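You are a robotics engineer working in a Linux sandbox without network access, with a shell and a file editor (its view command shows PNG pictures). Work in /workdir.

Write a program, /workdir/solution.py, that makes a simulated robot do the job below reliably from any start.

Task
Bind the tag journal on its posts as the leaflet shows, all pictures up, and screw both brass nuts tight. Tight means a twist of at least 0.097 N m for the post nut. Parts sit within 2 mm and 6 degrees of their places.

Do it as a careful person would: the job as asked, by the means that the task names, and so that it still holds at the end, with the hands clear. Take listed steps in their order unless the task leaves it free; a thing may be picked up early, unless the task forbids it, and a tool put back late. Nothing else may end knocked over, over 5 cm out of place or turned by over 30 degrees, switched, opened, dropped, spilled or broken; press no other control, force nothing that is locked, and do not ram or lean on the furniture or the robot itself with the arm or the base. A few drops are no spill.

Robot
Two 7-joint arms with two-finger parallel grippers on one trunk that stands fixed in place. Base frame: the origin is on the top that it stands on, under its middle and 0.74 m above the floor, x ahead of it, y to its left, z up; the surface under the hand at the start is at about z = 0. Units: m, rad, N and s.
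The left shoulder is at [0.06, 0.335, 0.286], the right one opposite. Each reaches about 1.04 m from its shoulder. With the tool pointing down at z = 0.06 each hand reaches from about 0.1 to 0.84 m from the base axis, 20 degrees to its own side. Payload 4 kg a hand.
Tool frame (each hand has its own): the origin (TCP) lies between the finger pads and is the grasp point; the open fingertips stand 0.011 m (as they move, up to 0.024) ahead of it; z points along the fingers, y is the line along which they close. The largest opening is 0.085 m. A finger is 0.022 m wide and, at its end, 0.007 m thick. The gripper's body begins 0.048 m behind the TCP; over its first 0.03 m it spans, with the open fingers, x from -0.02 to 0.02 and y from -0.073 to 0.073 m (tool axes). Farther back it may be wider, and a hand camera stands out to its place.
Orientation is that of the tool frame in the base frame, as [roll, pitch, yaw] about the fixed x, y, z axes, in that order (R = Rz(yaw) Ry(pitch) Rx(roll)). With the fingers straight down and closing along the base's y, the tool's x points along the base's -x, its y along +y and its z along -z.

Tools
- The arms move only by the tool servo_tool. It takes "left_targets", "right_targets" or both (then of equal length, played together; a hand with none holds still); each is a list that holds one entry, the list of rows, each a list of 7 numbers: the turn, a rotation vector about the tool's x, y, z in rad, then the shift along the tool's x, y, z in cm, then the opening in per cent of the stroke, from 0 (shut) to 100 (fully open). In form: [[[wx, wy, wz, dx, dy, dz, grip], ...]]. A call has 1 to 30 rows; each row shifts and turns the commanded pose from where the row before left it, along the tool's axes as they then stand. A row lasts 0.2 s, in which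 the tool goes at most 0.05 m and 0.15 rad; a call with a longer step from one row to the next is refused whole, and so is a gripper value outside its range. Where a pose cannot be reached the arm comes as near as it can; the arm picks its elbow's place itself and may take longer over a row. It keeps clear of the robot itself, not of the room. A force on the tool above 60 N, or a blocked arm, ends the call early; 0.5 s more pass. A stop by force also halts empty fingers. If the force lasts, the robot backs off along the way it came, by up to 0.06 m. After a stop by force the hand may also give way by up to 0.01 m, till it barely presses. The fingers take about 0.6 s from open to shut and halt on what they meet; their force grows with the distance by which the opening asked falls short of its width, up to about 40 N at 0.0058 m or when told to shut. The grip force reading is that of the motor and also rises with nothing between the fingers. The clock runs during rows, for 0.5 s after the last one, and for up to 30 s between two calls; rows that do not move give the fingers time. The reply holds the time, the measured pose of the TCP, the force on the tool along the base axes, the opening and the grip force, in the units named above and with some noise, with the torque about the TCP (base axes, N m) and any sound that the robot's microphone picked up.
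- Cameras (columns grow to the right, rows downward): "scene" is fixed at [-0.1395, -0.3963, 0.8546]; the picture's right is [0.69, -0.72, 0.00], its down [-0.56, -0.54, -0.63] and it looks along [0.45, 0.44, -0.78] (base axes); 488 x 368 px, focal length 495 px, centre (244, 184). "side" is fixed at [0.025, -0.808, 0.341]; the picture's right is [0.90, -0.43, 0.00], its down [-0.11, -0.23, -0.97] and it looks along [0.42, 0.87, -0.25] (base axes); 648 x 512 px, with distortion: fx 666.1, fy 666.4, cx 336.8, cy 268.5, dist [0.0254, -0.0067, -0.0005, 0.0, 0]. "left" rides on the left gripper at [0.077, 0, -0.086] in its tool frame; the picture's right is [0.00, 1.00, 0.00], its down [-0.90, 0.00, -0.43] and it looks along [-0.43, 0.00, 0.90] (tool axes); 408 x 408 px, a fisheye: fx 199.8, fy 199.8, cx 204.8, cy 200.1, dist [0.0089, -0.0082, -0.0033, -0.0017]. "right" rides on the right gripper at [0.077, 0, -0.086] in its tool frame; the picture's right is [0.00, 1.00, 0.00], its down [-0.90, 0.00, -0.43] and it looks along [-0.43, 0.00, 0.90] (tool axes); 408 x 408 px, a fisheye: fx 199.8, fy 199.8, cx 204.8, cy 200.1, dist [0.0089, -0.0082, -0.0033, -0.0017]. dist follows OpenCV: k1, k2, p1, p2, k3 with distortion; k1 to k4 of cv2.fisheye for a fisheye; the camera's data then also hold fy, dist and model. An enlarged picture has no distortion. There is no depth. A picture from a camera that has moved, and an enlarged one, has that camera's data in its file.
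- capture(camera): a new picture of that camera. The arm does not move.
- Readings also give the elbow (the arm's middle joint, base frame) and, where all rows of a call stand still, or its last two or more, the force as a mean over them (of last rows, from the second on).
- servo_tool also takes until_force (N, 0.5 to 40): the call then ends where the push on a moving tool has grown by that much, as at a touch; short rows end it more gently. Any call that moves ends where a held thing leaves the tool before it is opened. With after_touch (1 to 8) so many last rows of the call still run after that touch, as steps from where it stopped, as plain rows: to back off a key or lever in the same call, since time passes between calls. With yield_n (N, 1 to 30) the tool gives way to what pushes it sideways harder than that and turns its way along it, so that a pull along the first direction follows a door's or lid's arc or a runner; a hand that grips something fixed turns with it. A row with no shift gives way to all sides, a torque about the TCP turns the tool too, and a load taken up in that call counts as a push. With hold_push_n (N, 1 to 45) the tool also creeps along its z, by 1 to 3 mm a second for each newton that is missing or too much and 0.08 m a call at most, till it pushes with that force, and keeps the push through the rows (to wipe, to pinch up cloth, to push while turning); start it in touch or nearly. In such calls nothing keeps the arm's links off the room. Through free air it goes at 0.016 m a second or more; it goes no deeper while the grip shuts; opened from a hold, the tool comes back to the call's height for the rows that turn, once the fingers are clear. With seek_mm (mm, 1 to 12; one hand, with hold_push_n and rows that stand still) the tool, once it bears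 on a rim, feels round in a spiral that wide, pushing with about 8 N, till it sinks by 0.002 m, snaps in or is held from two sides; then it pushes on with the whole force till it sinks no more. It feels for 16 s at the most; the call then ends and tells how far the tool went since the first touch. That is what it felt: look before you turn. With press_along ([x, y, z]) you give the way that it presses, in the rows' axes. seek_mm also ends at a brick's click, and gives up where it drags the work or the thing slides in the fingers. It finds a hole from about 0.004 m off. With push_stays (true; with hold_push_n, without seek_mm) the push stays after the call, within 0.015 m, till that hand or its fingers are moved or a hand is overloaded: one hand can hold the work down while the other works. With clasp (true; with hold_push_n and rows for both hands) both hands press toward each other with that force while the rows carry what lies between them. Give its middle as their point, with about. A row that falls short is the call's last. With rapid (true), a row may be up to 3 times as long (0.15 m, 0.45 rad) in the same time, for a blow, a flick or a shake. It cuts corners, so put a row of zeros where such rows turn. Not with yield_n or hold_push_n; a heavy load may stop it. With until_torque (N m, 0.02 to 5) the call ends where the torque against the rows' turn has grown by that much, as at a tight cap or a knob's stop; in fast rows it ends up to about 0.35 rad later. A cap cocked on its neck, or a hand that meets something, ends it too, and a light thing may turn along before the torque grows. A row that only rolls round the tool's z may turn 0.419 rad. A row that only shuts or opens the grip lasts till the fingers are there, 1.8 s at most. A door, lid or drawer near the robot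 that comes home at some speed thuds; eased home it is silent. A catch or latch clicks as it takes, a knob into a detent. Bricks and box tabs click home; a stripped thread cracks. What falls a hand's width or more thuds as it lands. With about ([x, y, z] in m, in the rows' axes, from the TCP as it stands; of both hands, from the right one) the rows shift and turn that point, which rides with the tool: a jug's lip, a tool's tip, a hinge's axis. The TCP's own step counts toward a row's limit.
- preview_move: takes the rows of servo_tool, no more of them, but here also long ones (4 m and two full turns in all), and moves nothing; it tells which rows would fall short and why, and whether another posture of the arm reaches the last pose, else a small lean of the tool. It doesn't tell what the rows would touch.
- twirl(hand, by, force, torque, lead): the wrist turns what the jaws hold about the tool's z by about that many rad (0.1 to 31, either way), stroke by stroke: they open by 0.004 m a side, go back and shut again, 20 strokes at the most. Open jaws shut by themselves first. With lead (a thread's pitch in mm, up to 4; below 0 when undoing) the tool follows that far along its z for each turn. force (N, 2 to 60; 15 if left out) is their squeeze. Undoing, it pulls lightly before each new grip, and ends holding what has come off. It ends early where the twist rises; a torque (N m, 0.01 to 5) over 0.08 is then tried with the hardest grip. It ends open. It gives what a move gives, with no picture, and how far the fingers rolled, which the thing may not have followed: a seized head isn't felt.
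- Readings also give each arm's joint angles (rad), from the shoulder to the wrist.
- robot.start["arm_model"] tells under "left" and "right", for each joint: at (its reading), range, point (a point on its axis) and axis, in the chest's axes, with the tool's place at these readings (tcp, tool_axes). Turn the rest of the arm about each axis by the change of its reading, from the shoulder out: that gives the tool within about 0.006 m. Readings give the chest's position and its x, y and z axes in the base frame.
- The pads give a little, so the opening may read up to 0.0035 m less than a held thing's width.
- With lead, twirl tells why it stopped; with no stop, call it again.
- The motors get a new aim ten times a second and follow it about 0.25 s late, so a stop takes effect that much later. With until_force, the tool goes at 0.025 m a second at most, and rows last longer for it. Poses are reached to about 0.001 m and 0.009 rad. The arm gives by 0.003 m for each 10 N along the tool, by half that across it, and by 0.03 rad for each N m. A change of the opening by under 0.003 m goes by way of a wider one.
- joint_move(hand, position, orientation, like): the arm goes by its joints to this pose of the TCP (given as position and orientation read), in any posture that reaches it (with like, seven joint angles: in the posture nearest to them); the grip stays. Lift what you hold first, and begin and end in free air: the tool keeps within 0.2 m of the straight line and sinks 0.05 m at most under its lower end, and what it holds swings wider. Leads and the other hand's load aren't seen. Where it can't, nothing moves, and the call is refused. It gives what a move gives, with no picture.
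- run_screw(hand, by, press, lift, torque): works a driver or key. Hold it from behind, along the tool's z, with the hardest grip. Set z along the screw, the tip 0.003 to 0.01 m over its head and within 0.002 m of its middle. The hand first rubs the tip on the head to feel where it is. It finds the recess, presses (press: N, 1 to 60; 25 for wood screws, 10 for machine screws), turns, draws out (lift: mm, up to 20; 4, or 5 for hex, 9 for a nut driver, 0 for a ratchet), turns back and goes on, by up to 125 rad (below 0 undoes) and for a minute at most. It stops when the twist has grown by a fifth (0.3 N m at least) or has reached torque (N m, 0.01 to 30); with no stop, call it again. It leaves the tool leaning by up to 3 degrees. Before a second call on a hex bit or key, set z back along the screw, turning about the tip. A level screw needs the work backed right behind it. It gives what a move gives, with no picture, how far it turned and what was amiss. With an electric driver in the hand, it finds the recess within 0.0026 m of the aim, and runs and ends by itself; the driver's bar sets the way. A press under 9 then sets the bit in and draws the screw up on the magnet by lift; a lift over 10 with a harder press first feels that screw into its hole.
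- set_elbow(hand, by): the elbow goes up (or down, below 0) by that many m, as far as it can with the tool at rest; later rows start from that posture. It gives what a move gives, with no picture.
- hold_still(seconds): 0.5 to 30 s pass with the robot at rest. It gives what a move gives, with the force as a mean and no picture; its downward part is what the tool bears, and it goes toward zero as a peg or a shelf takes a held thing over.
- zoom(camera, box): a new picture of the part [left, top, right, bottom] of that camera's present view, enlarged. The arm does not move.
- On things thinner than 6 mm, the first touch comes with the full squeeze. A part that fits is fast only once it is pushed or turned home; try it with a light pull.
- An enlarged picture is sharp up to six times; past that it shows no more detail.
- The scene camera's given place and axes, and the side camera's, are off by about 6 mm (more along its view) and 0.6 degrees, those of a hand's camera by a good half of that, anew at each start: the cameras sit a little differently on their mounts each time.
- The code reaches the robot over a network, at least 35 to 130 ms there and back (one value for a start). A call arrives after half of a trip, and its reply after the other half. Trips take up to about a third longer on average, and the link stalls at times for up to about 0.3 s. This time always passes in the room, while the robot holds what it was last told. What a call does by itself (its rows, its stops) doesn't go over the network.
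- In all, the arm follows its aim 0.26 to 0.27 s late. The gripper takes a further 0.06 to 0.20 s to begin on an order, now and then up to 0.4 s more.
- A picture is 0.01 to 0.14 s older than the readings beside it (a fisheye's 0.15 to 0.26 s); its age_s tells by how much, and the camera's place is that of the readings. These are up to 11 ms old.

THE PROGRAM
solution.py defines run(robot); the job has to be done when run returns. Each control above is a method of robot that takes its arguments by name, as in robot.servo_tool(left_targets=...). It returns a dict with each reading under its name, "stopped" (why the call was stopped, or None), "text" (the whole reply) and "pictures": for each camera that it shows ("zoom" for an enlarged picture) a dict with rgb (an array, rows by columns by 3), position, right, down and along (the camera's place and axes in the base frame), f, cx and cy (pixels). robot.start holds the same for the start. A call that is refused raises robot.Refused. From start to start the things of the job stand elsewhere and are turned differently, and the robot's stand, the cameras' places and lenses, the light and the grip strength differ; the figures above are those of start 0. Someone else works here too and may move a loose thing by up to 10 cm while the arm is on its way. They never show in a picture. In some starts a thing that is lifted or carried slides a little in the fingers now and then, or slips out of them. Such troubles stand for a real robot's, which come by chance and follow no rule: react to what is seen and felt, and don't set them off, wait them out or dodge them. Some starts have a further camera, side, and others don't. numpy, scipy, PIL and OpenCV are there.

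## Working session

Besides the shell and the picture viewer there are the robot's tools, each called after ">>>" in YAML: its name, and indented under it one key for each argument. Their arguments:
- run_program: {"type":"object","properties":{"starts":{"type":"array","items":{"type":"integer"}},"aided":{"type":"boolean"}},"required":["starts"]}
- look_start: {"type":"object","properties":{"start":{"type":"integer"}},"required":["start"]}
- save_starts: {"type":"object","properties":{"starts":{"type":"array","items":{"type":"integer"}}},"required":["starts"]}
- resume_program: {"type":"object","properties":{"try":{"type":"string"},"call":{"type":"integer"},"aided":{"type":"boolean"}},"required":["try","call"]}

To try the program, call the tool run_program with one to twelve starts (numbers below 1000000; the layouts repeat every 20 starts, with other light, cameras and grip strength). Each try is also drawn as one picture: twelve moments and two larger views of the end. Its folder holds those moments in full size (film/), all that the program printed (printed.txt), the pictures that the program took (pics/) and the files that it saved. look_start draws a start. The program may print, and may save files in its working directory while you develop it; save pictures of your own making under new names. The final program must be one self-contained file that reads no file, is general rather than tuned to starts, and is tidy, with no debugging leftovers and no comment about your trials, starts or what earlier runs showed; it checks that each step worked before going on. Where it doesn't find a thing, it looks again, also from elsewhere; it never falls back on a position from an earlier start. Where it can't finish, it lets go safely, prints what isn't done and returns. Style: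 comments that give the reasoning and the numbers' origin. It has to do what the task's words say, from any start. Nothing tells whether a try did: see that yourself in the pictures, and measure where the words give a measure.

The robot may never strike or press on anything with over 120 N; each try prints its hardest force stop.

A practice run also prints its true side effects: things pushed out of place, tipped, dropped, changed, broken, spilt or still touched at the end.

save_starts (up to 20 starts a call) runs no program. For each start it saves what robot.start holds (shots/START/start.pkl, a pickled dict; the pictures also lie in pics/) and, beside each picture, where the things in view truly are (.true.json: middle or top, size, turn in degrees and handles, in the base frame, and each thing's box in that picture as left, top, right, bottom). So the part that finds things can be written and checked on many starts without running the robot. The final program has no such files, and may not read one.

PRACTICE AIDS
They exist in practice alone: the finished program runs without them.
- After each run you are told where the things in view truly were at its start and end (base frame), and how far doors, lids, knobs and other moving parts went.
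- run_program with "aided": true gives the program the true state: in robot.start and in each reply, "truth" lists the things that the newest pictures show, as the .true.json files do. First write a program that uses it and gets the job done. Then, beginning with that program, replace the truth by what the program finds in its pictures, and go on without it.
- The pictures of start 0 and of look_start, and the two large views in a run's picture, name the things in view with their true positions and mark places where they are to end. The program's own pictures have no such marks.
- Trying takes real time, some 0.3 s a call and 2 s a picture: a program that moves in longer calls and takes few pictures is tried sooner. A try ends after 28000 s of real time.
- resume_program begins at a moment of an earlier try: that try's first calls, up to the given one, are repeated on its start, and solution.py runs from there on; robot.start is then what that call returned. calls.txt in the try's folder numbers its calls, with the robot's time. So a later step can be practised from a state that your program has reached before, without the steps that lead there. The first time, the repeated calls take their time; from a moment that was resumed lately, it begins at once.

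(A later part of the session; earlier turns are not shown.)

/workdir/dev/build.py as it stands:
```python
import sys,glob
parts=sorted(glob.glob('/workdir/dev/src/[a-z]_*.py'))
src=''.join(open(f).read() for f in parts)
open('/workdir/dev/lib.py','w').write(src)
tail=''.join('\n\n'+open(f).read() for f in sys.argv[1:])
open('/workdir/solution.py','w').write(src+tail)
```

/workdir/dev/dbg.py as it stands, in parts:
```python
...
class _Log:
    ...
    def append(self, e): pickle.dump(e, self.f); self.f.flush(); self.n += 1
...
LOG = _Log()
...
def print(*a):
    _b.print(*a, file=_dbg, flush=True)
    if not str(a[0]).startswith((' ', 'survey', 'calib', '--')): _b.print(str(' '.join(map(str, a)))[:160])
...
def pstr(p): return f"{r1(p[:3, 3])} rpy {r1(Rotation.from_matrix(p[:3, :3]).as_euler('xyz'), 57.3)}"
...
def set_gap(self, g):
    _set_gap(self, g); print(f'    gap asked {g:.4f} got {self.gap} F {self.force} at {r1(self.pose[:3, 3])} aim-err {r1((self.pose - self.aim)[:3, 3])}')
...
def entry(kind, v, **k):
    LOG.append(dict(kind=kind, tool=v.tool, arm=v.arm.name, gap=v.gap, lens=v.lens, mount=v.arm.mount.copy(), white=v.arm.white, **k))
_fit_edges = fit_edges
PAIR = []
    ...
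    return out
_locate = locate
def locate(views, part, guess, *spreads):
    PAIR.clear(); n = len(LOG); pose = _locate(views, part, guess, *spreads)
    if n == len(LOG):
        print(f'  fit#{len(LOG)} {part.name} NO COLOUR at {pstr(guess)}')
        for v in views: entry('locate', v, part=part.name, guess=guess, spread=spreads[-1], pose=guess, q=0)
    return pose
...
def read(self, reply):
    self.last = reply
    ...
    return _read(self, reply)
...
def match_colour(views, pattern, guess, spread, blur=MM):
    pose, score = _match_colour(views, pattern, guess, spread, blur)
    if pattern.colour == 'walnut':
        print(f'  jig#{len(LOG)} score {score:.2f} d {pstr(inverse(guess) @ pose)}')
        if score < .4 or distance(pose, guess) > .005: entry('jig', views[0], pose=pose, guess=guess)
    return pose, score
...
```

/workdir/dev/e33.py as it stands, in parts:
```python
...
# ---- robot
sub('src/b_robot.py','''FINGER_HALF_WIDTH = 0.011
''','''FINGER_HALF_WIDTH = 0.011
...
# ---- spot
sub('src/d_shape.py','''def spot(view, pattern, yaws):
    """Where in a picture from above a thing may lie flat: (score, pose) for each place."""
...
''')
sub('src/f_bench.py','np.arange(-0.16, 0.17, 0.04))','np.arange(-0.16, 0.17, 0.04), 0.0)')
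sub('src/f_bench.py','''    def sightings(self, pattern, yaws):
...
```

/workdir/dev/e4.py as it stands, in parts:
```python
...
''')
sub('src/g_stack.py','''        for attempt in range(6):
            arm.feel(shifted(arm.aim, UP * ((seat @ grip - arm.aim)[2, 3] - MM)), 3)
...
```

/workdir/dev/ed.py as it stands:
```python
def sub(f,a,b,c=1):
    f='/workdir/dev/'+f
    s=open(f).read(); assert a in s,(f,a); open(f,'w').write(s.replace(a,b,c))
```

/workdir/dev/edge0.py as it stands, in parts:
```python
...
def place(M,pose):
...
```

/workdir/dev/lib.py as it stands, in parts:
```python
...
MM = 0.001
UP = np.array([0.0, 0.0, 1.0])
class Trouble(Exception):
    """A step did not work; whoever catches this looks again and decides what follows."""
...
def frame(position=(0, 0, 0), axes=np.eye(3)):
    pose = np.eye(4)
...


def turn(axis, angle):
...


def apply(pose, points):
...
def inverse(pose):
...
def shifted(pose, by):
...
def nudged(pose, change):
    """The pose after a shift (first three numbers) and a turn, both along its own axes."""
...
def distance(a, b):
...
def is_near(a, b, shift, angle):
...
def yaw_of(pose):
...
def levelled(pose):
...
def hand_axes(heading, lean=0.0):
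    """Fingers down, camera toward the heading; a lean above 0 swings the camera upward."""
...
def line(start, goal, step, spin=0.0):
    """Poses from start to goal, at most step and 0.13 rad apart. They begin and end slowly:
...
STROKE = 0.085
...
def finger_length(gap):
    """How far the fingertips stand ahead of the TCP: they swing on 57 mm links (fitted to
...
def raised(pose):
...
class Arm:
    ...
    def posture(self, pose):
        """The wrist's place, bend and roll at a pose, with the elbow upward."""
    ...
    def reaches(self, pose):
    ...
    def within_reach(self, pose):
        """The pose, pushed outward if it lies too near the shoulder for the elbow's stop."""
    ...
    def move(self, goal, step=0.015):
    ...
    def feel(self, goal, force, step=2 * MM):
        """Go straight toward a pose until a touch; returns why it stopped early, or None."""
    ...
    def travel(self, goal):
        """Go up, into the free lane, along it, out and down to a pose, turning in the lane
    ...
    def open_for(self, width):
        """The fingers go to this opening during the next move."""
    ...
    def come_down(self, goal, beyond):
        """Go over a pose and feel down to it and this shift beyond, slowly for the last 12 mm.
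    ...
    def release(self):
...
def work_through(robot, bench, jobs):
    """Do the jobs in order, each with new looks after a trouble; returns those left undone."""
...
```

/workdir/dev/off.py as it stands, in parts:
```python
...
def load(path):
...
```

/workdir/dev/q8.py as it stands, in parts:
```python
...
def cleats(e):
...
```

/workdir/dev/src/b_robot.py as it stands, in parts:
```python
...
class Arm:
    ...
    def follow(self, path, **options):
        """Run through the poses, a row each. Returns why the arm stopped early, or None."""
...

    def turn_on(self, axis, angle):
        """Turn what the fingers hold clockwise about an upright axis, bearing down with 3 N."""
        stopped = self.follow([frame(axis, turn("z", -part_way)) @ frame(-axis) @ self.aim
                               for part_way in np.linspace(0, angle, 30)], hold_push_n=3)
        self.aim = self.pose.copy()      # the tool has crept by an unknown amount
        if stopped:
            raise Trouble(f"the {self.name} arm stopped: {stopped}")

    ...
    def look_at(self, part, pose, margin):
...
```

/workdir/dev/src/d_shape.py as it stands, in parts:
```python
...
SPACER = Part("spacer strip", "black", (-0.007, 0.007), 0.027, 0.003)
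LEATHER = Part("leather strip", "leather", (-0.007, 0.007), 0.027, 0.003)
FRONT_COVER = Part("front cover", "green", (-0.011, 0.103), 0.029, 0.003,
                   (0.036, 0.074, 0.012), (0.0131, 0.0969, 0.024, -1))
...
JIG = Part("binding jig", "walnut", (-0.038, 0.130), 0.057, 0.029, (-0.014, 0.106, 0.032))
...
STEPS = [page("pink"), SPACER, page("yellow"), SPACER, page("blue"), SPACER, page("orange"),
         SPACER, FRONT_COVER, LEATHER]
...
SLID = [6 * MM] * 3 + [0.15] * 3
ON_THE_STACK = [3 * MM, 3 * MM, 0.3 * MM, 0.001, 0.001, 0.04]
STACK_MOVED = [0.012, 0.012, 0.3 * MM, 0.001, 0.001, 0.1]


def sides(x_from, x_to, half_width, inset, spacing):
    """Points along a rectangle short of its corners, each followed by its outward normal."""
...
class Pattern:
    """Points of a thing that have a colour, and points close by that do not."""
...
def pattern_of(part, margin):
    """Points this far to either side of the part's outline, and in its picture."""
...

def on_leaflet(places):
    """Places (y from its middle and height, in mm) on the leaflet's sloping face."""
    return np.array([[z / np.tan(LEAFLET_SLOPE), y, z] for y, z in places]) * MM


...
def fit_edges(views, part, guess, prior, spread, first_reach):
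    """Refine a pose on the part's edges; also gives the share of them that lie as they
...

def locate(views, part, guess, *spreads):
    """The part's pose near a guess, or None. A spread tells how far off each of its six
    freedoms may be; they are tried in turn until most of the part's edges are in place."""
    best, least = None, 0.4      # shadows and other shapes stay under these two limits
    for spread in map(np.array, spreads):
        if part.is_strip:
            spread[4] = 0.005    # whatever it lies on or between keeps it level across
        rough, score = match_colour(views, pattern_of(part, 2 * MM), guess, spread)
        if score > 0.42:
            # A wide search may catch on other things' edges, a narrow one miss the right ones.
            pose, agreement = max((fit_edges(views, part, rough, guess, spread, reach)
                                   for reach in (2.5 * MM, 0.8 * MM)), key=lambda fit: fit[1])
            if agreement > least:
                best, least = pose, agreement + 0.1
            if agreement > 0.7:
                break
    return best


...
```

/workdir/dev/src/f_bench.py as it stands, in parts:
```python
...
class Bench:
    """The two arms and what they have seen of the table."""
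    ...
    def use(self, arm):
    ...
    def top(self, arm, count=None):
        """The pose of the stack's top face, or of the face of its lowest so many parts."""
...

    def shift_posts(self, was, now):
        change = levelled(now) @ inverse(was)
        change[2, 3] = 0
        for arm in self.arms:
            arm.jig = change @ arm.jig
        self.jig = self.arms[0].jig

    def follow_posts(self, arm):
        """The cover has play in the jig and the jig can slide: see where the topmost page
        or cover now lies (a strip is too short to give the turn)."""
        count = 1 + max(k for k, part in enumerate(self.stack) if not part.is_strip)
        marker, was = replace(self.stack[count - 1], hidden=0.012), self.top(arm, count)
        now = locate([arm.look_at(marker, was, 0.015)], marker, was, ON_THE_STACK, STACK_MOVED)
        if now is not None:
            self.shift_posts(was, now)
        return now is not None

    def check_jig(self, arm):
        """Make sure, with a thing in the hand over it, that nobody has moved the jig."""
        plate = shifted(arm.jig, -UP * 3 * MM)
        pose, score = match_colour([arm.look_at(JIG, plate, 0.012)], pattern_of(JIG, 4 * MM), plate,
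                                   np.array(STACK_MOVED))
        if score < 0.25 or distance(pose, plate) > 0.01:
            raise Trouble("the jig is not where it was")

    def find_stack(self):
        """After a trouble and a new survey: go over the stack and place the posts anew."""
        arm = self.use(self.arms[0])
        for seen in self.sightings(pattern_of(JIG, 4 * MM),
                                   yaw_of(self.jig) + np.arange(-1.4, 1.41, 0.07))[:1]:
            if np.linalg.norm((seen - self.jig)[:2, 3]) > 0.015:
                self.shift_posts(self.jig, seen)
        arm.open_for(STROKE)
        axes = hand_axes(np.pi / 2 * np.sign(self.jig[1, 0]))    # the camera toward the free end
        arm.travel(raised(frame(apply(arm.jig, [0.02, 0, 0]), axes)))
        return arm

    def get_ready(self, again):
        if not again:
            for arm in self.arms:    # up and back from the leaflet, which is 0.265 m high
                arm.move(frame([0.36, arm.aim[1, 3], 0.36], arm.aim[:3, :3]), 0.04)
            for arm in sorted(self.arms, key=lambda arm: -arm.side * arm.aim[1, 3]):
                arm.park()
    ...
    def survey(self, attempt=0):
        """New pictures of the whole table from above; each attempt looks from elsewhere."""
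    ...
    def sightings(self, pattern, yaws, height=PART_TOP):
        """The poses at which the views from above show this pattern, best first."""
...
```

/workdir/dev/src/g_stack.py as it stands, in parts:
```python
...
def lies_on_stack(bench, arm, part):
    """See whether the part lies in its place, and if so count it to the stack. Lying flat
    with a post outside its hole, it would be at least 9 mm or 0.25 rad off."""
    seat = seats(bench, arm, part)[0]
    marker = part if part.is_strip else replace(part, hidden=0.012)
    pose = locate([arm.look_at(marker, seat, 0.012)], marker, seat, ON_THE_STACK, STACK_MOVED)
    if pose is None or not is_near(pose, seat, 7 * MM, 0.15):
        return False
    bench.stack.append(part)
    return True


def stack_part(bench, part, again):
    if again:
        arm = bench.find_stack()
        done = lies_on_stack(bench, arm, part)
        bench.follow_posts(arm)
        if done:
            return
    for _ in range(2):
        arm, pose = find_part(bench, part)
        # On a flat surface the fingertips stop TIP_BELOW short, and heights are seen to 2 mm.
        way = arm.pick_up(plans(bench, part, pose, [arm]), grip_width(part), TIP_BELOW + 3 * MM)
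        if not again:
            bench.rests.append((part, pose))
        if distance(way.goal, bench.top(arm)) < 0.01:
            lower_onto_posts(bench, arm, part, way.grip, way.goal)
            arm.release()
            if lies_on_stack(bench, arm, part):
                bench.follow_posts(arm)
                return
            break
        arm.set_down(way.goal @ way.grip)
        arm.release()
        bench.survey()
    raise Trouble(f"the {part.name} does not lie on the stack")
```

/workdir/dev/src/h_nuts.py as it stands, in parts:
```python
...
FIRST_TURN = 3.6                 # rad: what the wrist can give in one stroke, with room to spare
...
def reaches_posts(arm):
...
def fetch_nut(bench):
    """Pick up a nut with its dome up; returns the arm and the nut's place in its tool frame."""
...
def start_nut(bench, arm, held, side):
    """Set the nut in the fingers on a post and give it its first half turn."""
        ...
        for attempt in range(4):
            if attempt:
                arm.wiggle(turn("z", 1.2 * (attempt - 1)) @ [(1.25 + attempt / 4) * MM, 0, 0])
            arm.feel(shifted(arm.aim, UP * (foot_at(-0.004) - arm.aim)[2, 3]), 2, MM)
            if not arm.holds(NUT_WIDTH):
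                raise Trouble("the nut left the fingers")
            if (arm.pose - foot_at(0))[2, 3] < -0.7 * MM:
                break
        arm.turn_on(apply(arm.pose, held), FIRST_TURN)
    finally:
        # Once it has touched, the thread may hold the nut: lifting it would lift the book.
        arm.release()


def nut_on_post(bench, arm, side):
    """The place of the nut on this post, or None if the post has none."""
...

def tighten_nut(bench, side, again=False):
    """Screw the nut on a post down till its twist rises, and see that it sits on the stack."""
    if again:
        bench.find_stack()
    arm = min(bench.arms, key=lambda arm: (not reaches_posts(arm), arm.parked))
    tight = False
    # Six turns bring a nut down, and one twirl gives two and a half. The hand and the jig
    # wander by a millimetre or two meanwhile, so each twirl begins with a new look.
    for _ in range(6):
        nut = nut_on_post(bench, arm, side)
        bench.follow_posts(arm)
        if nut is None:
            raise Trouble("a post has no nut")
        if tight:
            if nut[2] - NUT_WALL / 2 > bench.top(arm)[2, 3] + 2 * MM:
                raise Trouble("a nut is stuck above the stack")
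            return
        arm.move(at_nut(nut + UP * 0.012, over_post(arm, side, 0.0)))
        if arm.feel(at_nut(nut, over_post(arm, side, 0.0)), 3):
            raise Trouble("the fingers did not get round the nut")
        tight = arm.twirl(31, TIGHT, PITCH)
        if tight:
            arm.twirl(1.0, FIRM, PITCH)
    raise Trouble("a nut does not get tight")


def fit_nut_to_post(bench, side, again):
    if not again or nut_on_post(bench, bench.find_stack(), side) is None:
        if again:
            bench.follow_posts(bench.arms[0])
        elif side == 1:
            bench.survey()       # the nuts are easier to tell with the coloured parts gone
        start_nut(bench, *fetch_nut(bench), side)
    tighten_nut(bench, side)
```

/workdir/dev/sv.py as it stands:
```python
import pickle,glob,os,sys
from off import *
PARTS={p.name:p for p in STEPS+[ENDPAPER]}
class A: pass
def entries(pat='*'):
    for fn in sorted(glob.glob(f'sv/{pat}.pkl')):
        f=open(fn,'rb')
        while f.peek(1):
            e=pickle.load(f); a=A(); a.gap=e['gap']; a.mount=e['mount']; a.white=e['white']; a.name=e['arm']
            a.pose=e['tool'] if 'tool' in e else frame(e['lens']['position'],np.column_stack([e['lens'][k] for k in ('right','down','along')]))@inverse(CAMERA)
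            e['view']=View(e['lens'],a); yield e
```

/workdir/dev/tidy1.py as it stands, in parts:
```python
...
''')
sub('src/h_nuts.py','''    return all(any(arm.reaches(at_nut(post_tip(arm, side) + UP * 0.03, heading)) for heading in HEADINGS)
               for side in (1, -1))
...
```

```bash
cd /workdir/dev; python3 - <<'E'
from ed import sub
sub('src/d_shape.py','''        if score > 0.42:
            # A wide search may catch on other things' edges, a narrow one miss the right ones.
            pose, agreement = max((fit_edges(views, part, rough, guess, spread, reach)
                                   for reach in (2.5 * MM, 0.8 * MM)), key=lambda fit: fit[1])
            if agreement > least:
                best, least = pose, agreement + 0.1
            if agreement > 0.7:
                break
    return best
''','''        if score > 0.42:
            pose, agreement = best_fit(views, part, rough, guess, spread)
            if agreement > least:
                best, least = pose, agreement + 0.1
            if agreement > 0.7:
                break
    return best
''')
sub('src/d_shape.py','''def locate(views, part, guess, *spreads):
''','''def best_fit(views, part, rough, prior, spread):
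    """The best of several fits. A wide search may catch on other things' edges, a narrow one
    miss the right ones, and a printed frame be taken for the outline 4 mm beyond it."""
    pose, agreement = max((fit_edges(views, part, rough, prior, spread, reach)
                           for reach in (2.5 * MM, 0.8 * MM)), key=lambda fit: fit[1])
    for start in [pose @ frame([x, 0, 0]) for x in (-4 * MM, 4 * MM) if part.line]:
        other = fit_edges(views, part, start, prior, spread, 2.5 * MM)
        if other[1] > agreement + 0.05:
            pose, agreement = other
    return pose, agreement


def locate(views, part, guess, *spreads):
''')
sub('src/d_shape.py','''def on_leaflet(places):
''','''def cleats(side):
    """The brass cleats that hold the back cover on one side and at the posts' end, at half
    their height of 3 mm, and the walnut round them where the book does not hide it."""
    rims = []
    for x, y, half_x, half_y in np.array([[6.5, 32.2, 10, 2.5], [86, 32.2, 10, 2.5],
                                          [-14.2, 0, 2.5, 20]]) * MM:
        rim = sides(x - half_x, x + half_x, half_y, MM, 1.5 * MM) + [0, y, -1.5 * MM, 0, 0, 0]
        rims.append(rim[rim[:, 4] >= 0 if half_x > half_y else rim[:, 3] <= 0])
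    points, outward = (np.vstack(rims).reshape(-1, 2, 3) * [1, side, 1]).transpose(1, 0, 2)
    return Pattern("walnut", points + 1.3 * MM * outward, points - 1.3 * MM * outward)


def on_leaflet(places):
''')
sub('src/b_robot.py','''    def turn_on(self, axis, angle):
        """Turn what the fingers hold clockwise about an upright axis, bearing down with 3 N."""
        stopped = self.follow([frame(axis, turn("z", -part_way)) @ frame(-axis) @ self.aim
                               for part_way in np.linspace(0, angle, 30)], hold_push_n=3)
''','''    def bear_down(self, path, force):
        """Follow a path while pressing along the fingers with this force."""
        stopped = self.follow(path, hold_push_n=force)
''')
sub('src/h_nuts.py','''        arm.turn_on(apply(arm.pose, held), FIRST_TURN)
''','''        axis = apply(arm.pose, held)
        arm.bear_down([frame(axis, turn("z", -angle)) @ frame(-axis) @ arm.aim
                       for angle in np.linspace(0, FIRST_TURN, 30)], 3)
''')
sub('src/f_bench.py','''    def shift_posts(self, was, now):
''','''    def see_on_stack(self, arm, part, pose):
        """Where a part lies that is expected at this pose on the stack, or None."""
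        marker = part if part.is_strip else replace(part, hidden=0.012)    # posts fill its holes
        return locate([arm.look_at(marker, pose, 0.015)], marker, pose, ON_THE_STACK, STACK_MOVED)

    def shift_posts(self, was, now):
''')
sub('src/f_bench.py','''        """The cover has play in the jig and the jig can slide: see where the topmost page
        or cover now lies (a strip is too short to give the turn)."""
        count = 1 + max(k for k, part in enumerate(self.stack) if not part.is_strip)
        marker, was = replace(self.stack[count - 1], hidden=0.012), self.top(arm, count)
        now = locate([arm.look_at(marker, was, 0.015)], marker, was, ON_THE_STACK, STACK_MOVED)
        if now is not None:
            self.shift_posts(was, now)
        return now is not None
''','''        """The book has play in the jig and the jig can slide: see where the topmost part now
        lies. The nuts hide the leather strip, so in its place the cover under it serves."""
        count = len(self.stack) - (self.stack[-1] is LEATHER)
        was = self.top(arm, count)
        now = self.see_on_stack(arm, self.stack[count - 1], was)
        if now is None:
            raise Trouble("the book is not seen in the jig")
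        self.shift_posts(was, now)
''')
sub('src/f_bench.py','''        if score < 0.25 or distance(pose, plate) > 0.01:
''','''        # The plate's wall puts this match up to 5 mm off, and the book may lie 1 cm off its place.
        if score < 0.25 or distance(pose, plate) > 0.02:
''')
sub('src/g_stack.py','''    marker = part if part.is_strip else replace(part, hidden=0.012)
    pose = locate([arm.look_at(marker, seat, 0.012)], marker, seat, ON_THE_STACK, STACK_MOVED)
    if pose is None or not is_near(pose, seat, 7 * MM, 0.15):
        return False
    bench.stack.append(part)
    return True
''','''    pose = bench.see_on_stack(arm, part, seat)
    if pose is None or not is_near(pose, seat, 7 * MM, 0.15):
        return False
    bench.stack.append(part)
    bench.shift_posts(seat, pose)
    return True
''')
sub('src/g_stack.py','''        done = lies_on_stack(bench, arm, part)
        bench.follow_posts(arm)
        if done:
            return
''','''        if lies_on_stack(bench, arm, part):
            return
        bench.follow_posts(arm)
''')
sub('src/g_stack.py','''            if lies_on_stack(bench, arm, part):
                bench.follow_posts(arm)
                return
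''','''            if lies_on_stack(bench, arm, part):
                return
''')
E
grep -n "follow_posts" src/*.py
```

```text
src/f_bench.py:54:    def follow_posts(self, arm):
src/g_stack.py:134:        bench.follow_posts(arm)
src/h_nuts.py:222:        bench.follow_posts(arm)
src/h_nuts.py:241:            bench.follow_posts(bench.arms[0])
```

```bash
cd /workdir/dev; python3 - <<'E'
from ed import sub
sub('src/f_bench.py','''        if now is None:
            raise Trouble("the book is not seen in the jig")
        self.shift_posts(was, now)
''','''        if now is not None:
            self.shift_posts(was, now)
        return now is not None
''')
sub('src/f_bench.py','''        arm = self.use(self.arms[0])
        for seen in self.sightings(pattern_of(JIG, 4 * MM),
                                   yaw_of(self.jig) + np.arange(-1.4, 1.41, 0.07))[:1]:
            if np.linalg.norm((seen - self.jig)[:2, 3]) > 0.015:
                self.shift_posts(self.jig, seen)
        arm.open_for(STROKE)
        axes = hand_axes(np.pi / 2 * np.sign(self.jig[1, 0]))    # the camera toward the free end
        arm.travel(raised(frame(apply(arm.jig, [0.02, 0, 0]), axes)))
        return arm
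''','''        for seen in self.sightings(pattern_of(JIG, 4 * MM),
                                   yaw_of(self.jig) + np.arange(-1.4, 1.41, 0.07))[:1]:
            if np.linalg.norm((seen - self.jig)[:2, 3]) > 0.015:
                self.shift_posts(self.jig, seen)
        self.go_over_stack(self.arms[0])
        return self.arms[0]

    def go_over_stack(self, arm):
        """Go over the posts, the camera on the book's far side; returns that side (1 or -1)."""
        side = np.copysign(1, arm.jig[0, 1])
        self.use(arm).open_for(STROKE)
        arm.travel(arm.within_reach(raised(arm.jig @ frame(axes=hand_axes(side * np.pi / 2)))))
        return side
''')
sub('src/h_nuts.py','''def tighten_nut(bench, side, again=False):
    """Screw the nut on a post down till its twist rises, and see that it sits on the stack."""
    if again:
        bench.find_stack()
    arm = min(bench.arms, key=lambda arm: (not reaches_posts(arm), arm.parked))
    tight = False
''','''def follow_book(bench, arm):
    if not bench.follow_posts(arm):
        raise Trouble("the book is not seen in the jig")


def settle_book(bench, arm):
    """Pushed at its posts, the book can rock up onto the jig's cleats, and a nut's twist would
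    swing it off them. If it lies there, rub it about with the fingertips till it drops in."""
    for _ in range(3):
        side = bench.go_over_stack(arm)
        follow_book(bench, arm)
        pocket, score = match_colour([arm.look_at(FRONT_COVER, arm.jig, 0.02)], cleats(side),
                                     arm.jig, np.array([6 * MM, 3 * MM] + [1e-4] * 3 + [0.06]))
        # The play between the cleats and that in the holes add up to 1.2 mm and 0.04 rad.
        if score < 0.6 or is_near(pocket, arm.jig, 2.3 * MM, 0.04):
            return
        middle = apply(bench.top(arm), FRONT_COVER.middle) - UP * FRONT_COVER.thickness
        arm.set_gap(0)
        arm.come_down(frame(middle + UP * finger_length(0), arm.aim[:3, :3]), -UP * 5 * MM)
        home = shifted(arm.aim, (apply(pocket, FRONT_COVER.middle) - middle) * [1, 1, 0])
        sweeps = [shifted(home, pocket[:3, :3] @ [-2.5 * MM * np.sin(phase),
                                                  3 * MM * np.sin(4 * phase), 0])
                  for phase in np.linspace(0, 2 * np.pi, 40)]
        arm.bear_down(line(arm.aim, home, MM) + sweeps, 4)


def tighten_nut(bench, side, again=False):
    """Screw the nut on a post down till its twist rises, and see that it sits on the stack."""
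    if again:
        bench.find_stack()
    arm = min(bench.arms, key=lambda arm: (not reaches_posts(arm), arm.parked))
    settle_book(bench, arm)
    tight = False
''')
sub('src/h_nuts.py','''        bench.follow_posts(arm)
        if nut is None:
''','''        follow_book(bench, arm)
        if nut is None:
''')
sub('src/h_nuts.py','''    if not again or nut_on_post(bench, bench.find_stack(), side) is None:
        if again:
            bench.follow_posts(bench.arms[0])
        elif side == 1:
            bench.survey()       # the nuts are easier to tell with the coloured parts gone
        start_nut(bench, *fetch_nut(bench), side)
''','''    if again:
        follow_book(bench, bench.find_stack())
    elif side == 1:
        bench.survey()           # the nuts are easier to tell with the coloured parts gone
    if not again or nut_on_post(bench, bench.arms[0], side) is None:
        start_nut(bench, *fetch_nut(bench), side)
''')
s=open('dbg.py').read()
a=s.index('_fit_edges = fit_edges'); b=s.index('_locate = locate')
s=s[:a]+'''_best_fit = best_fit
def best_fit(views, part, rough, guess, spread):
    pose, q = _best_fit(views, part, rough, guess, spread)
    d = inverse(guess) @ pose
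    print(f'  fit#{len(LOG)}+{len(views)} {views[0].arm.name} {part.name[:6]} q={q:.2f} {pstr(pose)} | d {pstr(d)}')
    for v in views: entry('locate', v, part=part.name, guess=guess, spread=spread, pose=pose, q=q)
    return pose, q
'''+s[b:]
s=s.replace("PAIR.clear(); ","")
s=s.replace("""    if pattern.colour == 'walnut':
        print(f'  jig#""","""    if pattern.colour == 'walnut' and spread[0] < .01:
        print(f'  cleats#{len(LOG)} score {score:.2f} book at {pstr(inverse(pose) @ guess)} pocket {pstr(pose)}'); entry('cleats', views[0], pose=pose, guess=guess)
    elif pattern.colour == 'walnut':
        print(f'  jig#""")
open('dbg.py','w').write(s)
E
python3 build.py; python3 lint.py | head; awk 'length>100 {print FILENAME":"FNR}' src/*.py
export OMP_NUM_THREADS=1 OPENBLAS_NUM_THREADS=1; time (timeout 280 python3 q4.py 0 & timeout 280 python3 q4.py 1; wait); python3 q4r.py; cat t_skew.py
```

```text
unused local in_lane in travel
unused local xs in sides
unused local ys in sides
unused local reach in calibrate
unused local pose in errors
undefined self in top
undefined arm in top
undefined count in top
unused local shafts in find_posts
unused local end in find_posts
blue page block 34 none 0 x pct [-1.8 -0.3  0.1  0.3  3.4] rough x [-1.8 -0.1  0.4  0.8  1.7] rough y [-2.1 -0.8  0.4] score [0.55 0.62 0.64] q [0.64 0.97 0.97]
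front cover 34 none 0 x pct [-2.5 -0.9  0.1  0.3  0.5] rough x [-0.8 -0.3  0.4  0.6  1.4] rough y [-2.2 -1.   0.2] score [0.65 0.73 0.77] q [0.55 0.82 0.98]
orange page block 32 none 0 x pct [-1.6 -0.3  0.1  0.4  3.5] rough x [-2.  -0.2  0.4  2.   2.9] rough y [-2.9 -0.5  0.4] score [0.43 0.53 0.61] q [0.64 0.97 0.97]
pink page block 33 none 3 x pct [-1.2 -0.4 -0.1  0.2  0.4] rough x [-1.  -0.2  0.3  2.   2.5] rough y [-1.5 -0.5  0.1] score [0.22 0.44 0.54] q [0.   0.85 0.97]
yellow page block 34 none 1 x pct [-9.1 -0.3 -0.1  0.2  3.6] rough x [-2.8 -1.6 -0.8 -0.2  0.2] rough y [-1.5 -0.6  0.6] score [0.4 0.5 0.6] q [0.   0.58 0.96]
[('3/34', 80, 'ora', np.float64(0.2)), ('3/88', 37, 'pin', None), ('6/113', 89, 'fro', np.float64(0.2)), ('6/114', 47, 'yel', np.float64(3.6)), ('6/114', 77, 'ora', np.float64(-1.6)), ('6/119', 51, 'yel', np.float64(-9.1)), ('6/119', 109, 'ora', np.float64(3.5)), ('2/80', 91, 'fro', np.float64(-1.7)), ('2/88', 37, 'pin', None), ('2/94', 74, 'ora', np.float64(0.5)), ('3/106', 49, 'yel', np.float64(-0.1)), ('3/84', 37, 'pin', None), ('3/88', 50, 'yel', np.float64(-1.2)), ('6/113', 49, 'yel', np.float64(-1.9)), ('6/114', 63, 'blu', np.float64(-1.8)), ('6/114', 94, 'fro', np.float64(-1.3)), ('6/115', 50, 'yel', None), ('6/119', 96, 'blu', np.float64(3.4)), ('6/119', 171, 'fro', np.float64(-2.5))]
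# practice only: aim each part at the posts with a wrong turn, to measure what the wiggle takes up
_lower = lower_onto_posts
_rng = np.random.default_rng()
def lower_onto_posts(bench, arm, part, grip, seat):
    e = _rng.uniform(-2.2, 2.2); print(f'  skew {e:.1f}')
    _lower(bench, arm, part, grip, seat @ frame(axes=turn("z", np.radians(e))))
real	0m31.442s
user	0m58.786s
sys	0m1.145s
```

```bash
cd /workdir/dev; cat > q10.py <<'E'
from sv import *
import lib
rng=np.random.default_rng(1); D=[]; Q=[]; RO=[]
_bf=lib.best_fit
def bf(*a):
    r=_bf(*a); Q.append(r[1]); return r
lib.best_fit=bf
_mc=lib.match_colour
def mc(*a):
    r=_mc(*a); RO.append(r[1]); return r
lib.match_colour=mc
n=0; P=float(sys.argv[2]); A=list(ON_THE_STACK); B=list(STACK_MOVED); A[4]=B[4]=P; last=None
for e in entries():
    if e['q']<.4: continue
    key=(e['run'],e['part'],e['under'],e['gap']>.08)
    if key==last: continue
    last=key; n+=1
    if n%2!=int(sys.argv[1]): continue
    m=replace(PARTS[e['part']],hidden=0.012); Q.clear(); RO.clear()
    g=nudged(e['guess'],np.r_[rng.normal(0,1*MM,2),0,0,0,rng.normal(0,.01)])
    p=locate([e['view']],m,g,A,B); ref=e['strip'] if e['under'] and e['sq']>.6 else e['pose']
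    D.append((e['run'],e['k'],e['part'],e['under'],e['gap'],None if p is None else np.r_[(inverse(levelled(p))@ref)[:2,3]*1e3,np.degrees(np.arcsin(p[2,0]))],RO[0],max(Q+[0])))
pickle.dump(D,open(f'q10_{sys.argv[1]}.pkl','wb'))
E
cat > q10r.py <<'E'
import pickle,numpy as np
D=pickle.load(open('q10_0.pkl','rb'))+pickle.load(open('q10_1.pkl','rb'))
for under in (False,True):
  for name in sorted({d[2] for d in D}):
    S=[d for d in D if d[2]==name and d[3]==under and d[4]<.08]; ok=np.array([d[5] for d in S if d[5] is not None])
    print(under,name[:5],len(S),'none',len(S)-len(ok),'x',np.percentile(ok[:,0],[0,10,50,90,100]).round(1),'pitch',np.percentile(ok[:,2],[0,10,50,90,100]).round(1),'score',np.percentile([d[6] for d in S],[0,10,50]).round(2),'q',np.percentile([d[7] for d in S],[0,10,50]).round(2))
print([(d[0][2:].replace('_start','/'),d[1],d[2][:3],int(d[3]),None if d[5] is None else d[5].round(1).tolist()) for d in D if d[5] is None or abs(d[5][0])>1.2 or abs(d[5][2])>.8])
E
export OMP_NUM_THREADS=1 OPENBLAS_NUM_THREADS=1; time (timeout 280 python3 q10.py 0 0.01 & timeout 280 python3 q10.py 1 0.01; wait); python3 q10r.py
```

```text
False blue  34 none 0 x [-0.4 -0.1 -0.   0.   0.1] pitch [-0.6 -0.3 -0.1  0.1  1.3] score [0.73 0.87 0.89] q [0.69 0.94 0.97]
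real	1m10.819s
user	2m15.397s
sys	0m2.932s
Traceback (most recent call last):
  File "/workdir/dev/q10r.py", line 6, in <module>
    print(under,name[:5],len(S),'none',len(S)-len(ok),'x',np.percentile(ok[:,0],[0,10,50,90,100]).round(1),'pitch',np.percentile(ok[:,2],[0,10,50,90,100]).round(1),'score',np.percentile([d[6] for d in S],[0,10,50]).round(2),'q',np.percentile([d[7] for d in S],[0,10,50]).round(2))
                                                                        ~~^^^^^
IndexError: too many indices for array: array is 1-dimensional, but 2 were indexed
```

```bash
cd /workdir/dev; sed -i 's/    print(under,name/    if len(ok): print(under,name/' q10r.py; python3 q10r.py; python3 - <<'E'
import pickle
D=pickle.load(open('/workdir/dev/q10_0.pkl','rb'))+pickle.load(open('/workdir/dev/q10_1.pkl','rb'))
print([(d[0],d[1],d[2][:4],round(d[6],2)) for d in D if d[5] is None and not d[3]])
E
```

```text
False blue  34 none 0 x [-0.4 -0.1 -0.   0.   0.1] pitch [-0.6 -0.3 -0.1  0.1  1.3] score [0.73 0.87 0.89] q [0.69 0.94 0.97]
False front 68 none 0 x [-0.4 -0.1 -0.1  0.   1.3] pitch [-0.8 -0.6 -0.3  0.2  1.4] score [0.58 0.62 0.78] q [0.64 0.79 0.92]
False orang 34 none 0 x [-0.1 -0.  -0.  -0.   0.1] pitch [-0.4 -0.3 -0.2 -0.   1.4] score [0.58 0.7  0.85] q [0.85 0.94 0.98]
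False pink  35 none 0 x [-0.1 -0.   0.   0.   0.1] pitch [-0.3 -0.1  0.   0.1  0.7] score [0.5  0.65 0.74] q [0.82 0.93 0.95]
False yello 34 none 0 x [-0.1 -0.  -0.   0.   0.1] pitch [-0.2 -0.1 -0.   0.3  1.5] score [0.59 0.71 0.75] q [0.85 0.96 0.99]
True blue  34 none 0 x [-0.6 -0.3  0.1  0.3  0.3] pitch [-0.4 -0.3 -0.2  0.1  1.4] score [0.55 0.63 0.64] q [0.93 0.97 0.97]
True front 33 none 0 x [-1.  -0.6  0.   0.3  0.4] pitch [-0.5 -0.4 -0.2  0.6  1.4] score [0.71 0.74 0.77] q [0.72 0.93 0.99]
True orang 34 none 0 x [-0.5 -0.2  0.   0.4  3.9] pitch [-1.  -0.4 -0.2  0.1  1.5] score [0.43 0.54 0.62] q [0.93 0.97 0.97]
True pink  32 none 0 x [-0.4 -0.3 -0.   0.2  0.4] pitch [-0.4 -0.2 -0.   0.2  1.5] score [0.43 0.49 0.54] q [0.92 0.95 0.97]
True yello 33 none 0 x [-4.7 -0.4 -0.1  0.2  0.3] pitch [-1.4 -0.3 -0.1  0.6  1.7] score [0.42 0.52 0.6 ] q [0.63 0.92 0.96]
[('2/80', 91, 'fro', 1, [-0.2, -0.1, 1.2]), ('3/105', 76, 'ora', 1, [3.9, -0.1, -1.0]), ('3/88', 70, 'yel', 0, [-0.1, -0.3, 1.5]), ('6/111', 103, 'fro', 0, [-0.1, -0.0, -0.8]), ('6/114', 35, 'pin', 1, [0.2, -0.4, 1.5]), ('6/114', 47, 'yel', 1, [-2.5, -0.2, -1.4]), ('6/114', 63, 'blu', 1, [-0.6, -0.3, 1.4]), ('6/114', 77, 'ora', 1, [-0.5, -0.1, 1.2]), ('6/114', 94, 'fro', 1, [0.0, 0.3, 1.2]), ('6/119', 39, 'yel', 0, [-0.1, 0.1, 1.5]), ('6/119', 83, 'yel', 0, [5.0, -0.2, 1.5]), ('6/119', 96, 'blu', 1, [-0.0, 0.4, 1.4]), ('6/119', 109, 'ora', 1, [-0.0, -0.1, 1.5]), ('6/119', 139, 'fro', 1, [0.1, -0.5, 1.3]), ('6/119', 201, 'fro', 0, [0.1, 0.2, 1.4]), ('6/88', 57, 'pin', 0, [-4.4, -0.0, 0.0]), ('2/80', 120, 'fro', 0, [0.1, 0.2, 1.4]), ('2/94', 79, 'fro', 0, [-0.1, 0.0, -0.8]), ('3/105', 96, 'ora', 0, [-3.7, -0.0, -0.2]), ('3/88', 50, 'yel', 1, [0.2, 0.7, 1.2]), ('3/88', 91, 'ora', 0, [0.1, 0.0, 1.0]), ('3/88', 137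, 'fro', 0, [1.3, -0.4, 0.5]), ('6/113', 49, 'yel', 1, [-0.4, -0.1, 1.6]), ('6/114', 53, 'blu', 0, [0.1, -0.0, 1.2]), ('6/114', 69, 'ora', 0, [0.1, 0.0, 1.0]), ('6/114', 82, 'fro', 0, [0.1, 0.1, 1.2]), ('6/114', 123, 'fro', 0, [0.0, 0.2, 1.2]), ('6/119', 51, 'yel', 1, [-4.7, -0.2, 1.7]), ('6/119', 89, 'blu', 0, [-0.1, 0.0, 1.3]), ('6/119', 102, 'ora', 0, [-0.1, 0.1, 1.4]), ('6/119', 171, 'fro', 1, [-0.5, -0.3, 1.4])]
[]
```

```bash
cd /workdir/dev; python3 - <<'E'
from ed import sub
sub('src/d_shape.py','''ON_THE_STACK = [3 * MM, 3 * MM, 0.3 * MM, 0.001, 0.001, 0.04]
STACK_MOVED = [0.012, 0.012, 0.3 * MM, 0.001, 0.001, 0.1]
''','''ON_THE_STACK = [3 * MM, 3 * MM, 0.3 * MM, 0.001, 0.01, 0.04]
STACK_MOVED = [0.012, 0.012, 0.3 * MM, 0.001, 0.01, 0.1]
''')
sub('src/f_bench.py','''        """The book has play in the jig and the jig can slide: see where the topmost part now
        lies. The nuts hide the leather strip, so in its place the cover under it serves."""
''','''        """The book has play in the jig and the jig can slide: go by the topmost part, and return
        its pose if it is seen. The nuts hide the leather strip, so there the cover serves."""
''')
sub('src/f_bench.py','''            self.shift_posts(was, now)
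        return now is not None
''','''            self.shift_posts(was, now)
        return now
''')
sub('src/h_nuts.py','''def follow_book(bench, arm):
    if not bench.follow_posts(arm):
        raise Trouble("the book is not seen in the jig")
''','''def follow_book(bench, arm):
    cover = bench.follow_posts(arm)
    if cover is None:
        raise Trouble("the book is not seen in the jig")
    return cover
''')
sub('src/h_nuts.py','''        follow_book(bench, arm)
        pocket, score''','''        cover = follow_book(bench, arm)
        pocket, score''')
sub('src/h_nuts.py','''        # The play between the cleats and that in the holes add up to 1.2 mm and 0.04 rad.
        if score < 0.6 or is_near(pocket, arm.jig, 2.3 * MM, 0.04):
            return
        middle = apply(bench.top(arm), FRONT_COVER.middle) - UP * FRONT_COVER.thickness
''','''        # The play between the cleats and that in the holes add up to 1.2 mm and 0.04 rad;
        # a free end on a cleat slopes by 0.026 rad.
        if score < 0.6 or (is_near(pocket, arm.jig, 2.3 * MM, 0.04) and cover[2, 0] < 0.013):
            return
        middle = apply(cover, FRONT_COVER.middle)
''')
E
cat > t_unseat.py <<'E'
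# practice only: set the book on the cleats, then let settle_book bring it back
def unseat(bench, arm, dx, dy, yaw):
    print(f'-- unseat {dx} {dy} {yaw}')
    mid = arm.jig @ frame(FRONT_COVER.middle - UP * 3 * MM)
    opts = [mid @ frame(UP * finger_length(0.058), hand_axes(h)) for h in (0, np.pi)]
    g = min(opts, key=lambda p: (not arm.reaches(p), abs(arm.posture(p)[2])))
    arm.open_for(0.066); arm.come_down(g, -UP * 6 * MM)
    arm.move(shifted(arm.aim, UP * (finger_length(0.058) - finger_length(0.078) + 0.3 * MM))); arm.set_gap(0)
    rel = inverse(arm.jig) @ arm.aim
    arm.move(shifted(arm.aim, UP * 6 * MM))
    goal = arm.jig @ frame([dx * MM, dy * MM, 0], turn("z", np.radians(yaw))) @ rel
    arm.move(shifted(goal, UP * 6 * MM)); arm.feel(shifted(goal, -UP * 2 * MM), 2)
    arm.release()
def probe(robot):
    bench = Bench(robot)
    jobs = [("posts", bench.get_ready)] + [(p.name, partial(stack_part, bench, p)) for p in (STEPS[0], SPACER, FRONT_COVER, LEATHER)]
    if work_through(robot, bench, jobs): return
    arm = min(bench.arms, key=lambda arm: (not reaches_posts(arm), arm.parked))
    settle_book(bench, arm)
    cases = [(6, 0, 0), (2, 0, -4), (8, 0, 5), (-2, -4, 2), (2, 0, 0), (12, 0, -3)]
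    k = int(robot.start['left_position'][1] * 1e4) % 6
    for c in (cases[k:] + cases[:k])[:4]:
        try:
            unseat(bench, arm, *c); settle_book(bench, arm)
        except Trouble as t: print('Trouble', t)
_run = probe
E
python3 build.py dbg.py t_unseat.py; awk 'length>100 {print FILENAME":"FNR}' src/*.py
```

```text
(no output)
```

>>> run_program:
  starts: [119,114,85]

```text
start 119: the program ran to its end; ended at 694 s after 271 calls; force stops 0; side effects: none; picture: runs/037_start119/film.png
truly, at the start (base frame, m): page block middle [0.218, 0.359, 0.019], turned -91.0 degrees; spacer strip middle [0.22, 0.032, 0.018], turned -90.0 degrees; page block middle [0.345, 0.502, 0.019], turned -91.0 degrees; spacer strip middle [0.22, -0.014, 0.018], turned -90.0 degrees; page block middle [0.221, 0.503, 0.019], turned -91.0 degrees; spacer strip middle [0.22, -0.06, 0.018], turned -90.0 degrees; page block middle [0.342, 0.358, 0.019], turned -91.0 degrees; spacer strip middle [0.22, -0.106, 0.018], turned -90.0 degrees; front cover middle [0.342, -0.015, 0.018], turned -90.0 degrees; leather strip middle [0.22, -0.152, 0.018], turned -90.0 degrees; post nut middle [0.272, -0.08, 0.015], turned 159.0 degrees; post nut middle [0.207, -0.28, 0.01], turned 3.0 degrees; back cover middle [0.245, 0.195, 0.048], turned -90.0 degrees; binding jig middle [0.245, 0.195, 0.014], turned -90.0 degrees; spacer board middle [0.28, -0.06, 0.008], turned -90.0 degrees; leaflet middle [0.553, 0.276, 0.133], turned -88.0 degrees
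truly, at the end (base frame, m): page block middle [0.242, 0.204, 0.034], turned -90.0 degrees; spacer strip middle [0.22, 0.032, 0.018], turned -90.0 degrees; page block middle [0.345, 0.502, 0.019], turned -91.0 degrees; spacer strip middle [0.22, -0.014, 0.018], turned -90.0 degrees; page block middle [0.221, 0.503, 0.019], turned -91.0 degrees; spacer strip middle [0.22, -0.06, 0.018], turned -90.0 degrees; page block middle [0.342, 0.358, 0.019], turned -91.0 degrees; spacer strip middle [0.242, 0.254, 0.037], turned -90.0 degrees; front cover middle [0.242, 0.208, 0.039], turned -90.0 degrees; leather strip middle [0.242, 0.254, 0.043], turned -90.0 degrees; post nut middle [0.272, -0.08, 0.015], turned 159.0 degrees; post nut middle [0.207, -0.28, 0.01], turned 3.0 degrees; back cover middle [0.242, 0.207, 0.049], turned -90.0 degrees; binding jig middle [0.242, 0.195, 0.014], turned -90.0 degrees; page board middle [0.281, 0.431, 0.008], turned -91.0 degrees; leaflet middle [0.553, 0.276, 0.133], turned -88.0 degrees

start 114: the program ran to its end; ended at 652 s after 258 calls; force stops 0; side effects: none; picture: runs/037_start114/film.png
truly, at the start (base frame, m): page block middle [0.27, 0.363, 0.019], turned -92.0 degrees; spacer strip middle [0.27, 0.032, 0.018], turned -90.0 degrees; page block middle [0.398, 0.503, 0.019], turned -92.0 degrees; spacer strip middle [0.27, -0.014, 0.018], turned -90.0 degrees; page block middle [0.274, 0.507, 0.019], turned -92.0 degrees; spacer strip middle [0.27, -0.06, 0.018], turned -90.0 degrees; page block middle [0.394, 0.359, 0.019], turned -92.0 degrees; spacer strip middle [0.27, -0.106, 0.018], turned -90.0 degrees; front cover middle [0.392, -0.015, 0.018], turned -90.0 degrees; leather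 strip middle [0.27, -0.152, 0.018], turned -90.0 degrees; post nut middle [0.215, -0.131, 0.015], turned 84.0 degrees; post nut middle [0.17, -0.184, 0.007], turned -22.0 degrees; spacer board middle [0.33, -0.06, 0.008], turned -90.0 degrees; back cover middle [0.295, 0.195, 0.048], turned -90.0 degrees; leaflet middle [0.592, 0.174, 0.133], turned -93.0 degrees; page board middle [0.334, 0.433, 0.008], turned -92.0 degrees
truly, at the end (base frame, m): page block middle [0.295, 0.174, 0.032], turned -92.0 degrees; spacer strip middle [0.297, 0.223, 0.034], turned -92.0 degrees; page block middle [0.398, 0.503, 0.019], turned -92.0 degrees; spacer strip middle [0.27, -0.014, 0.018], turned -90.0 degrees; page block middle [0.274, 0.507, 0.019], turned -92.0 degrees; spacer strip middle [0.27, -0.06, 0.018], turned -90.0 degrees; page block middle [0.394, 0.359, 0.019], turned -92.0 degrees; spacer strip middle [0.27, -0.106, 0.018], turned -90.0 degrees; front cover middle [0.295, 0.177, 0.037], turned -92.0 degrees; leather strip middle [0.297, 0.223, 0.04], turned -92.0 degrees; post nut middle [0.215, -0.131, 0.015], turned 84.0 degrees; post nut middle [0.17, -0.184, 0.007], turned -22.0 degrees; back cover middle [0.295, 0.177, 0.048], turned -92.0 degrees; binding jig middle [0.295, 0.177, 0.014], turned -92.0 degrees; page board middle [0.334, 0.433, 0.008], turned -92.0 degrees; leaflet middle [0.592, 0.174, 0.133], turned -93.0 degrees

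start 85: the program ran to its end; ended at 580 s after 234 calls; force stops 0; side effects: none; picture: runs/037_start85/film.png
truly, at the start (base frame, m): page block middle [0.262, 0.275, 0.019], turned -91.0 degrees; spacer strip middle [0.27, -0.068, 0.018], turned -90.0 degrees; page block middle [0.389, 0.417, 0.019], turned -91.0 degrees; spacer strip middle [0.27, -0.114, 0.018], turned -90.0 degrees; page block middle [0.265, 0.419, 0.019], turned -91.0 degrees; spacer strip middle [0.27, -0.16, 0.018], turned -90.0 degrees; page block middle [0.386, 0.273, 0.019], turned -91.0 degrees; spacer strip middle [0.27, -0.206, 0.018], turned -90.0 degrees; front cover middle [0.392, -0.115, 0.018], turned -90.0 degrees; leather strip middle [0.27, -0.252, 0.018], turned -90.0 degrees; post nut middle [0.192, -0.258, 0.007], turned -97.0 degrees; post nut middle [0.359, -0.247, 0.015], turned 157.0 degrees; leaflet middle [0.596, 0.163, 0.133], turned -90.0 degrees; page board middle [0.326, 0.346, 0.008], turned -91.0 degrees; spacer board middle [0.33, -0.16, 0.008], turned -90.0 degrees; back cover middle [0.295, 0.095, 0.048], turned -90.0 degrees
truly, at the end (base frame, m): page block middle [0.296, 0.093, 0.032], turned -91.0 degrees; spacer strip middle [0.27, -0.068, 0.018], turned -90.0 degrees; page block middle [0.389, 0.417, 0.019], turned -91.0 degrees; spacer strip middle [0.297, 0.142, 0.034], turned -91.0 degrees; page block middle [0.265, 0.419, 0.019], turned -91.0 degrees; spacer strip middle [0.27, -0.16, 0.018], turned -90.0 degrees; page block middle [0.386, 0.273, 0.019], turned -91.0 degrees; spacer strip middle [0.27, -0.206, 0.018], turned -90.0 degrees; front cover middle [0.296, 0.096, 0.037], turned -91.0 degrees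; leather strip middle [0.297, 0.142, 0.04], turned -90.0 degrees; post nut middle [0.192, -0.258, 0.007], turned -97.0 degrees; post nut middle [0.359, -0.247, 0.015], turned 157.0 degrees; back cover middle [0.297, 0.096, 0.048], turned -90.0 degrees; binding jig middle [0.297, 0.095, 0.014], turned -90.0 degrees; page board middle [0.326, 0.346, 0.008], turned -91.0 degrees; leaflet middle [0.596, 0.163, 0.133], turned -90.0 degrees
```

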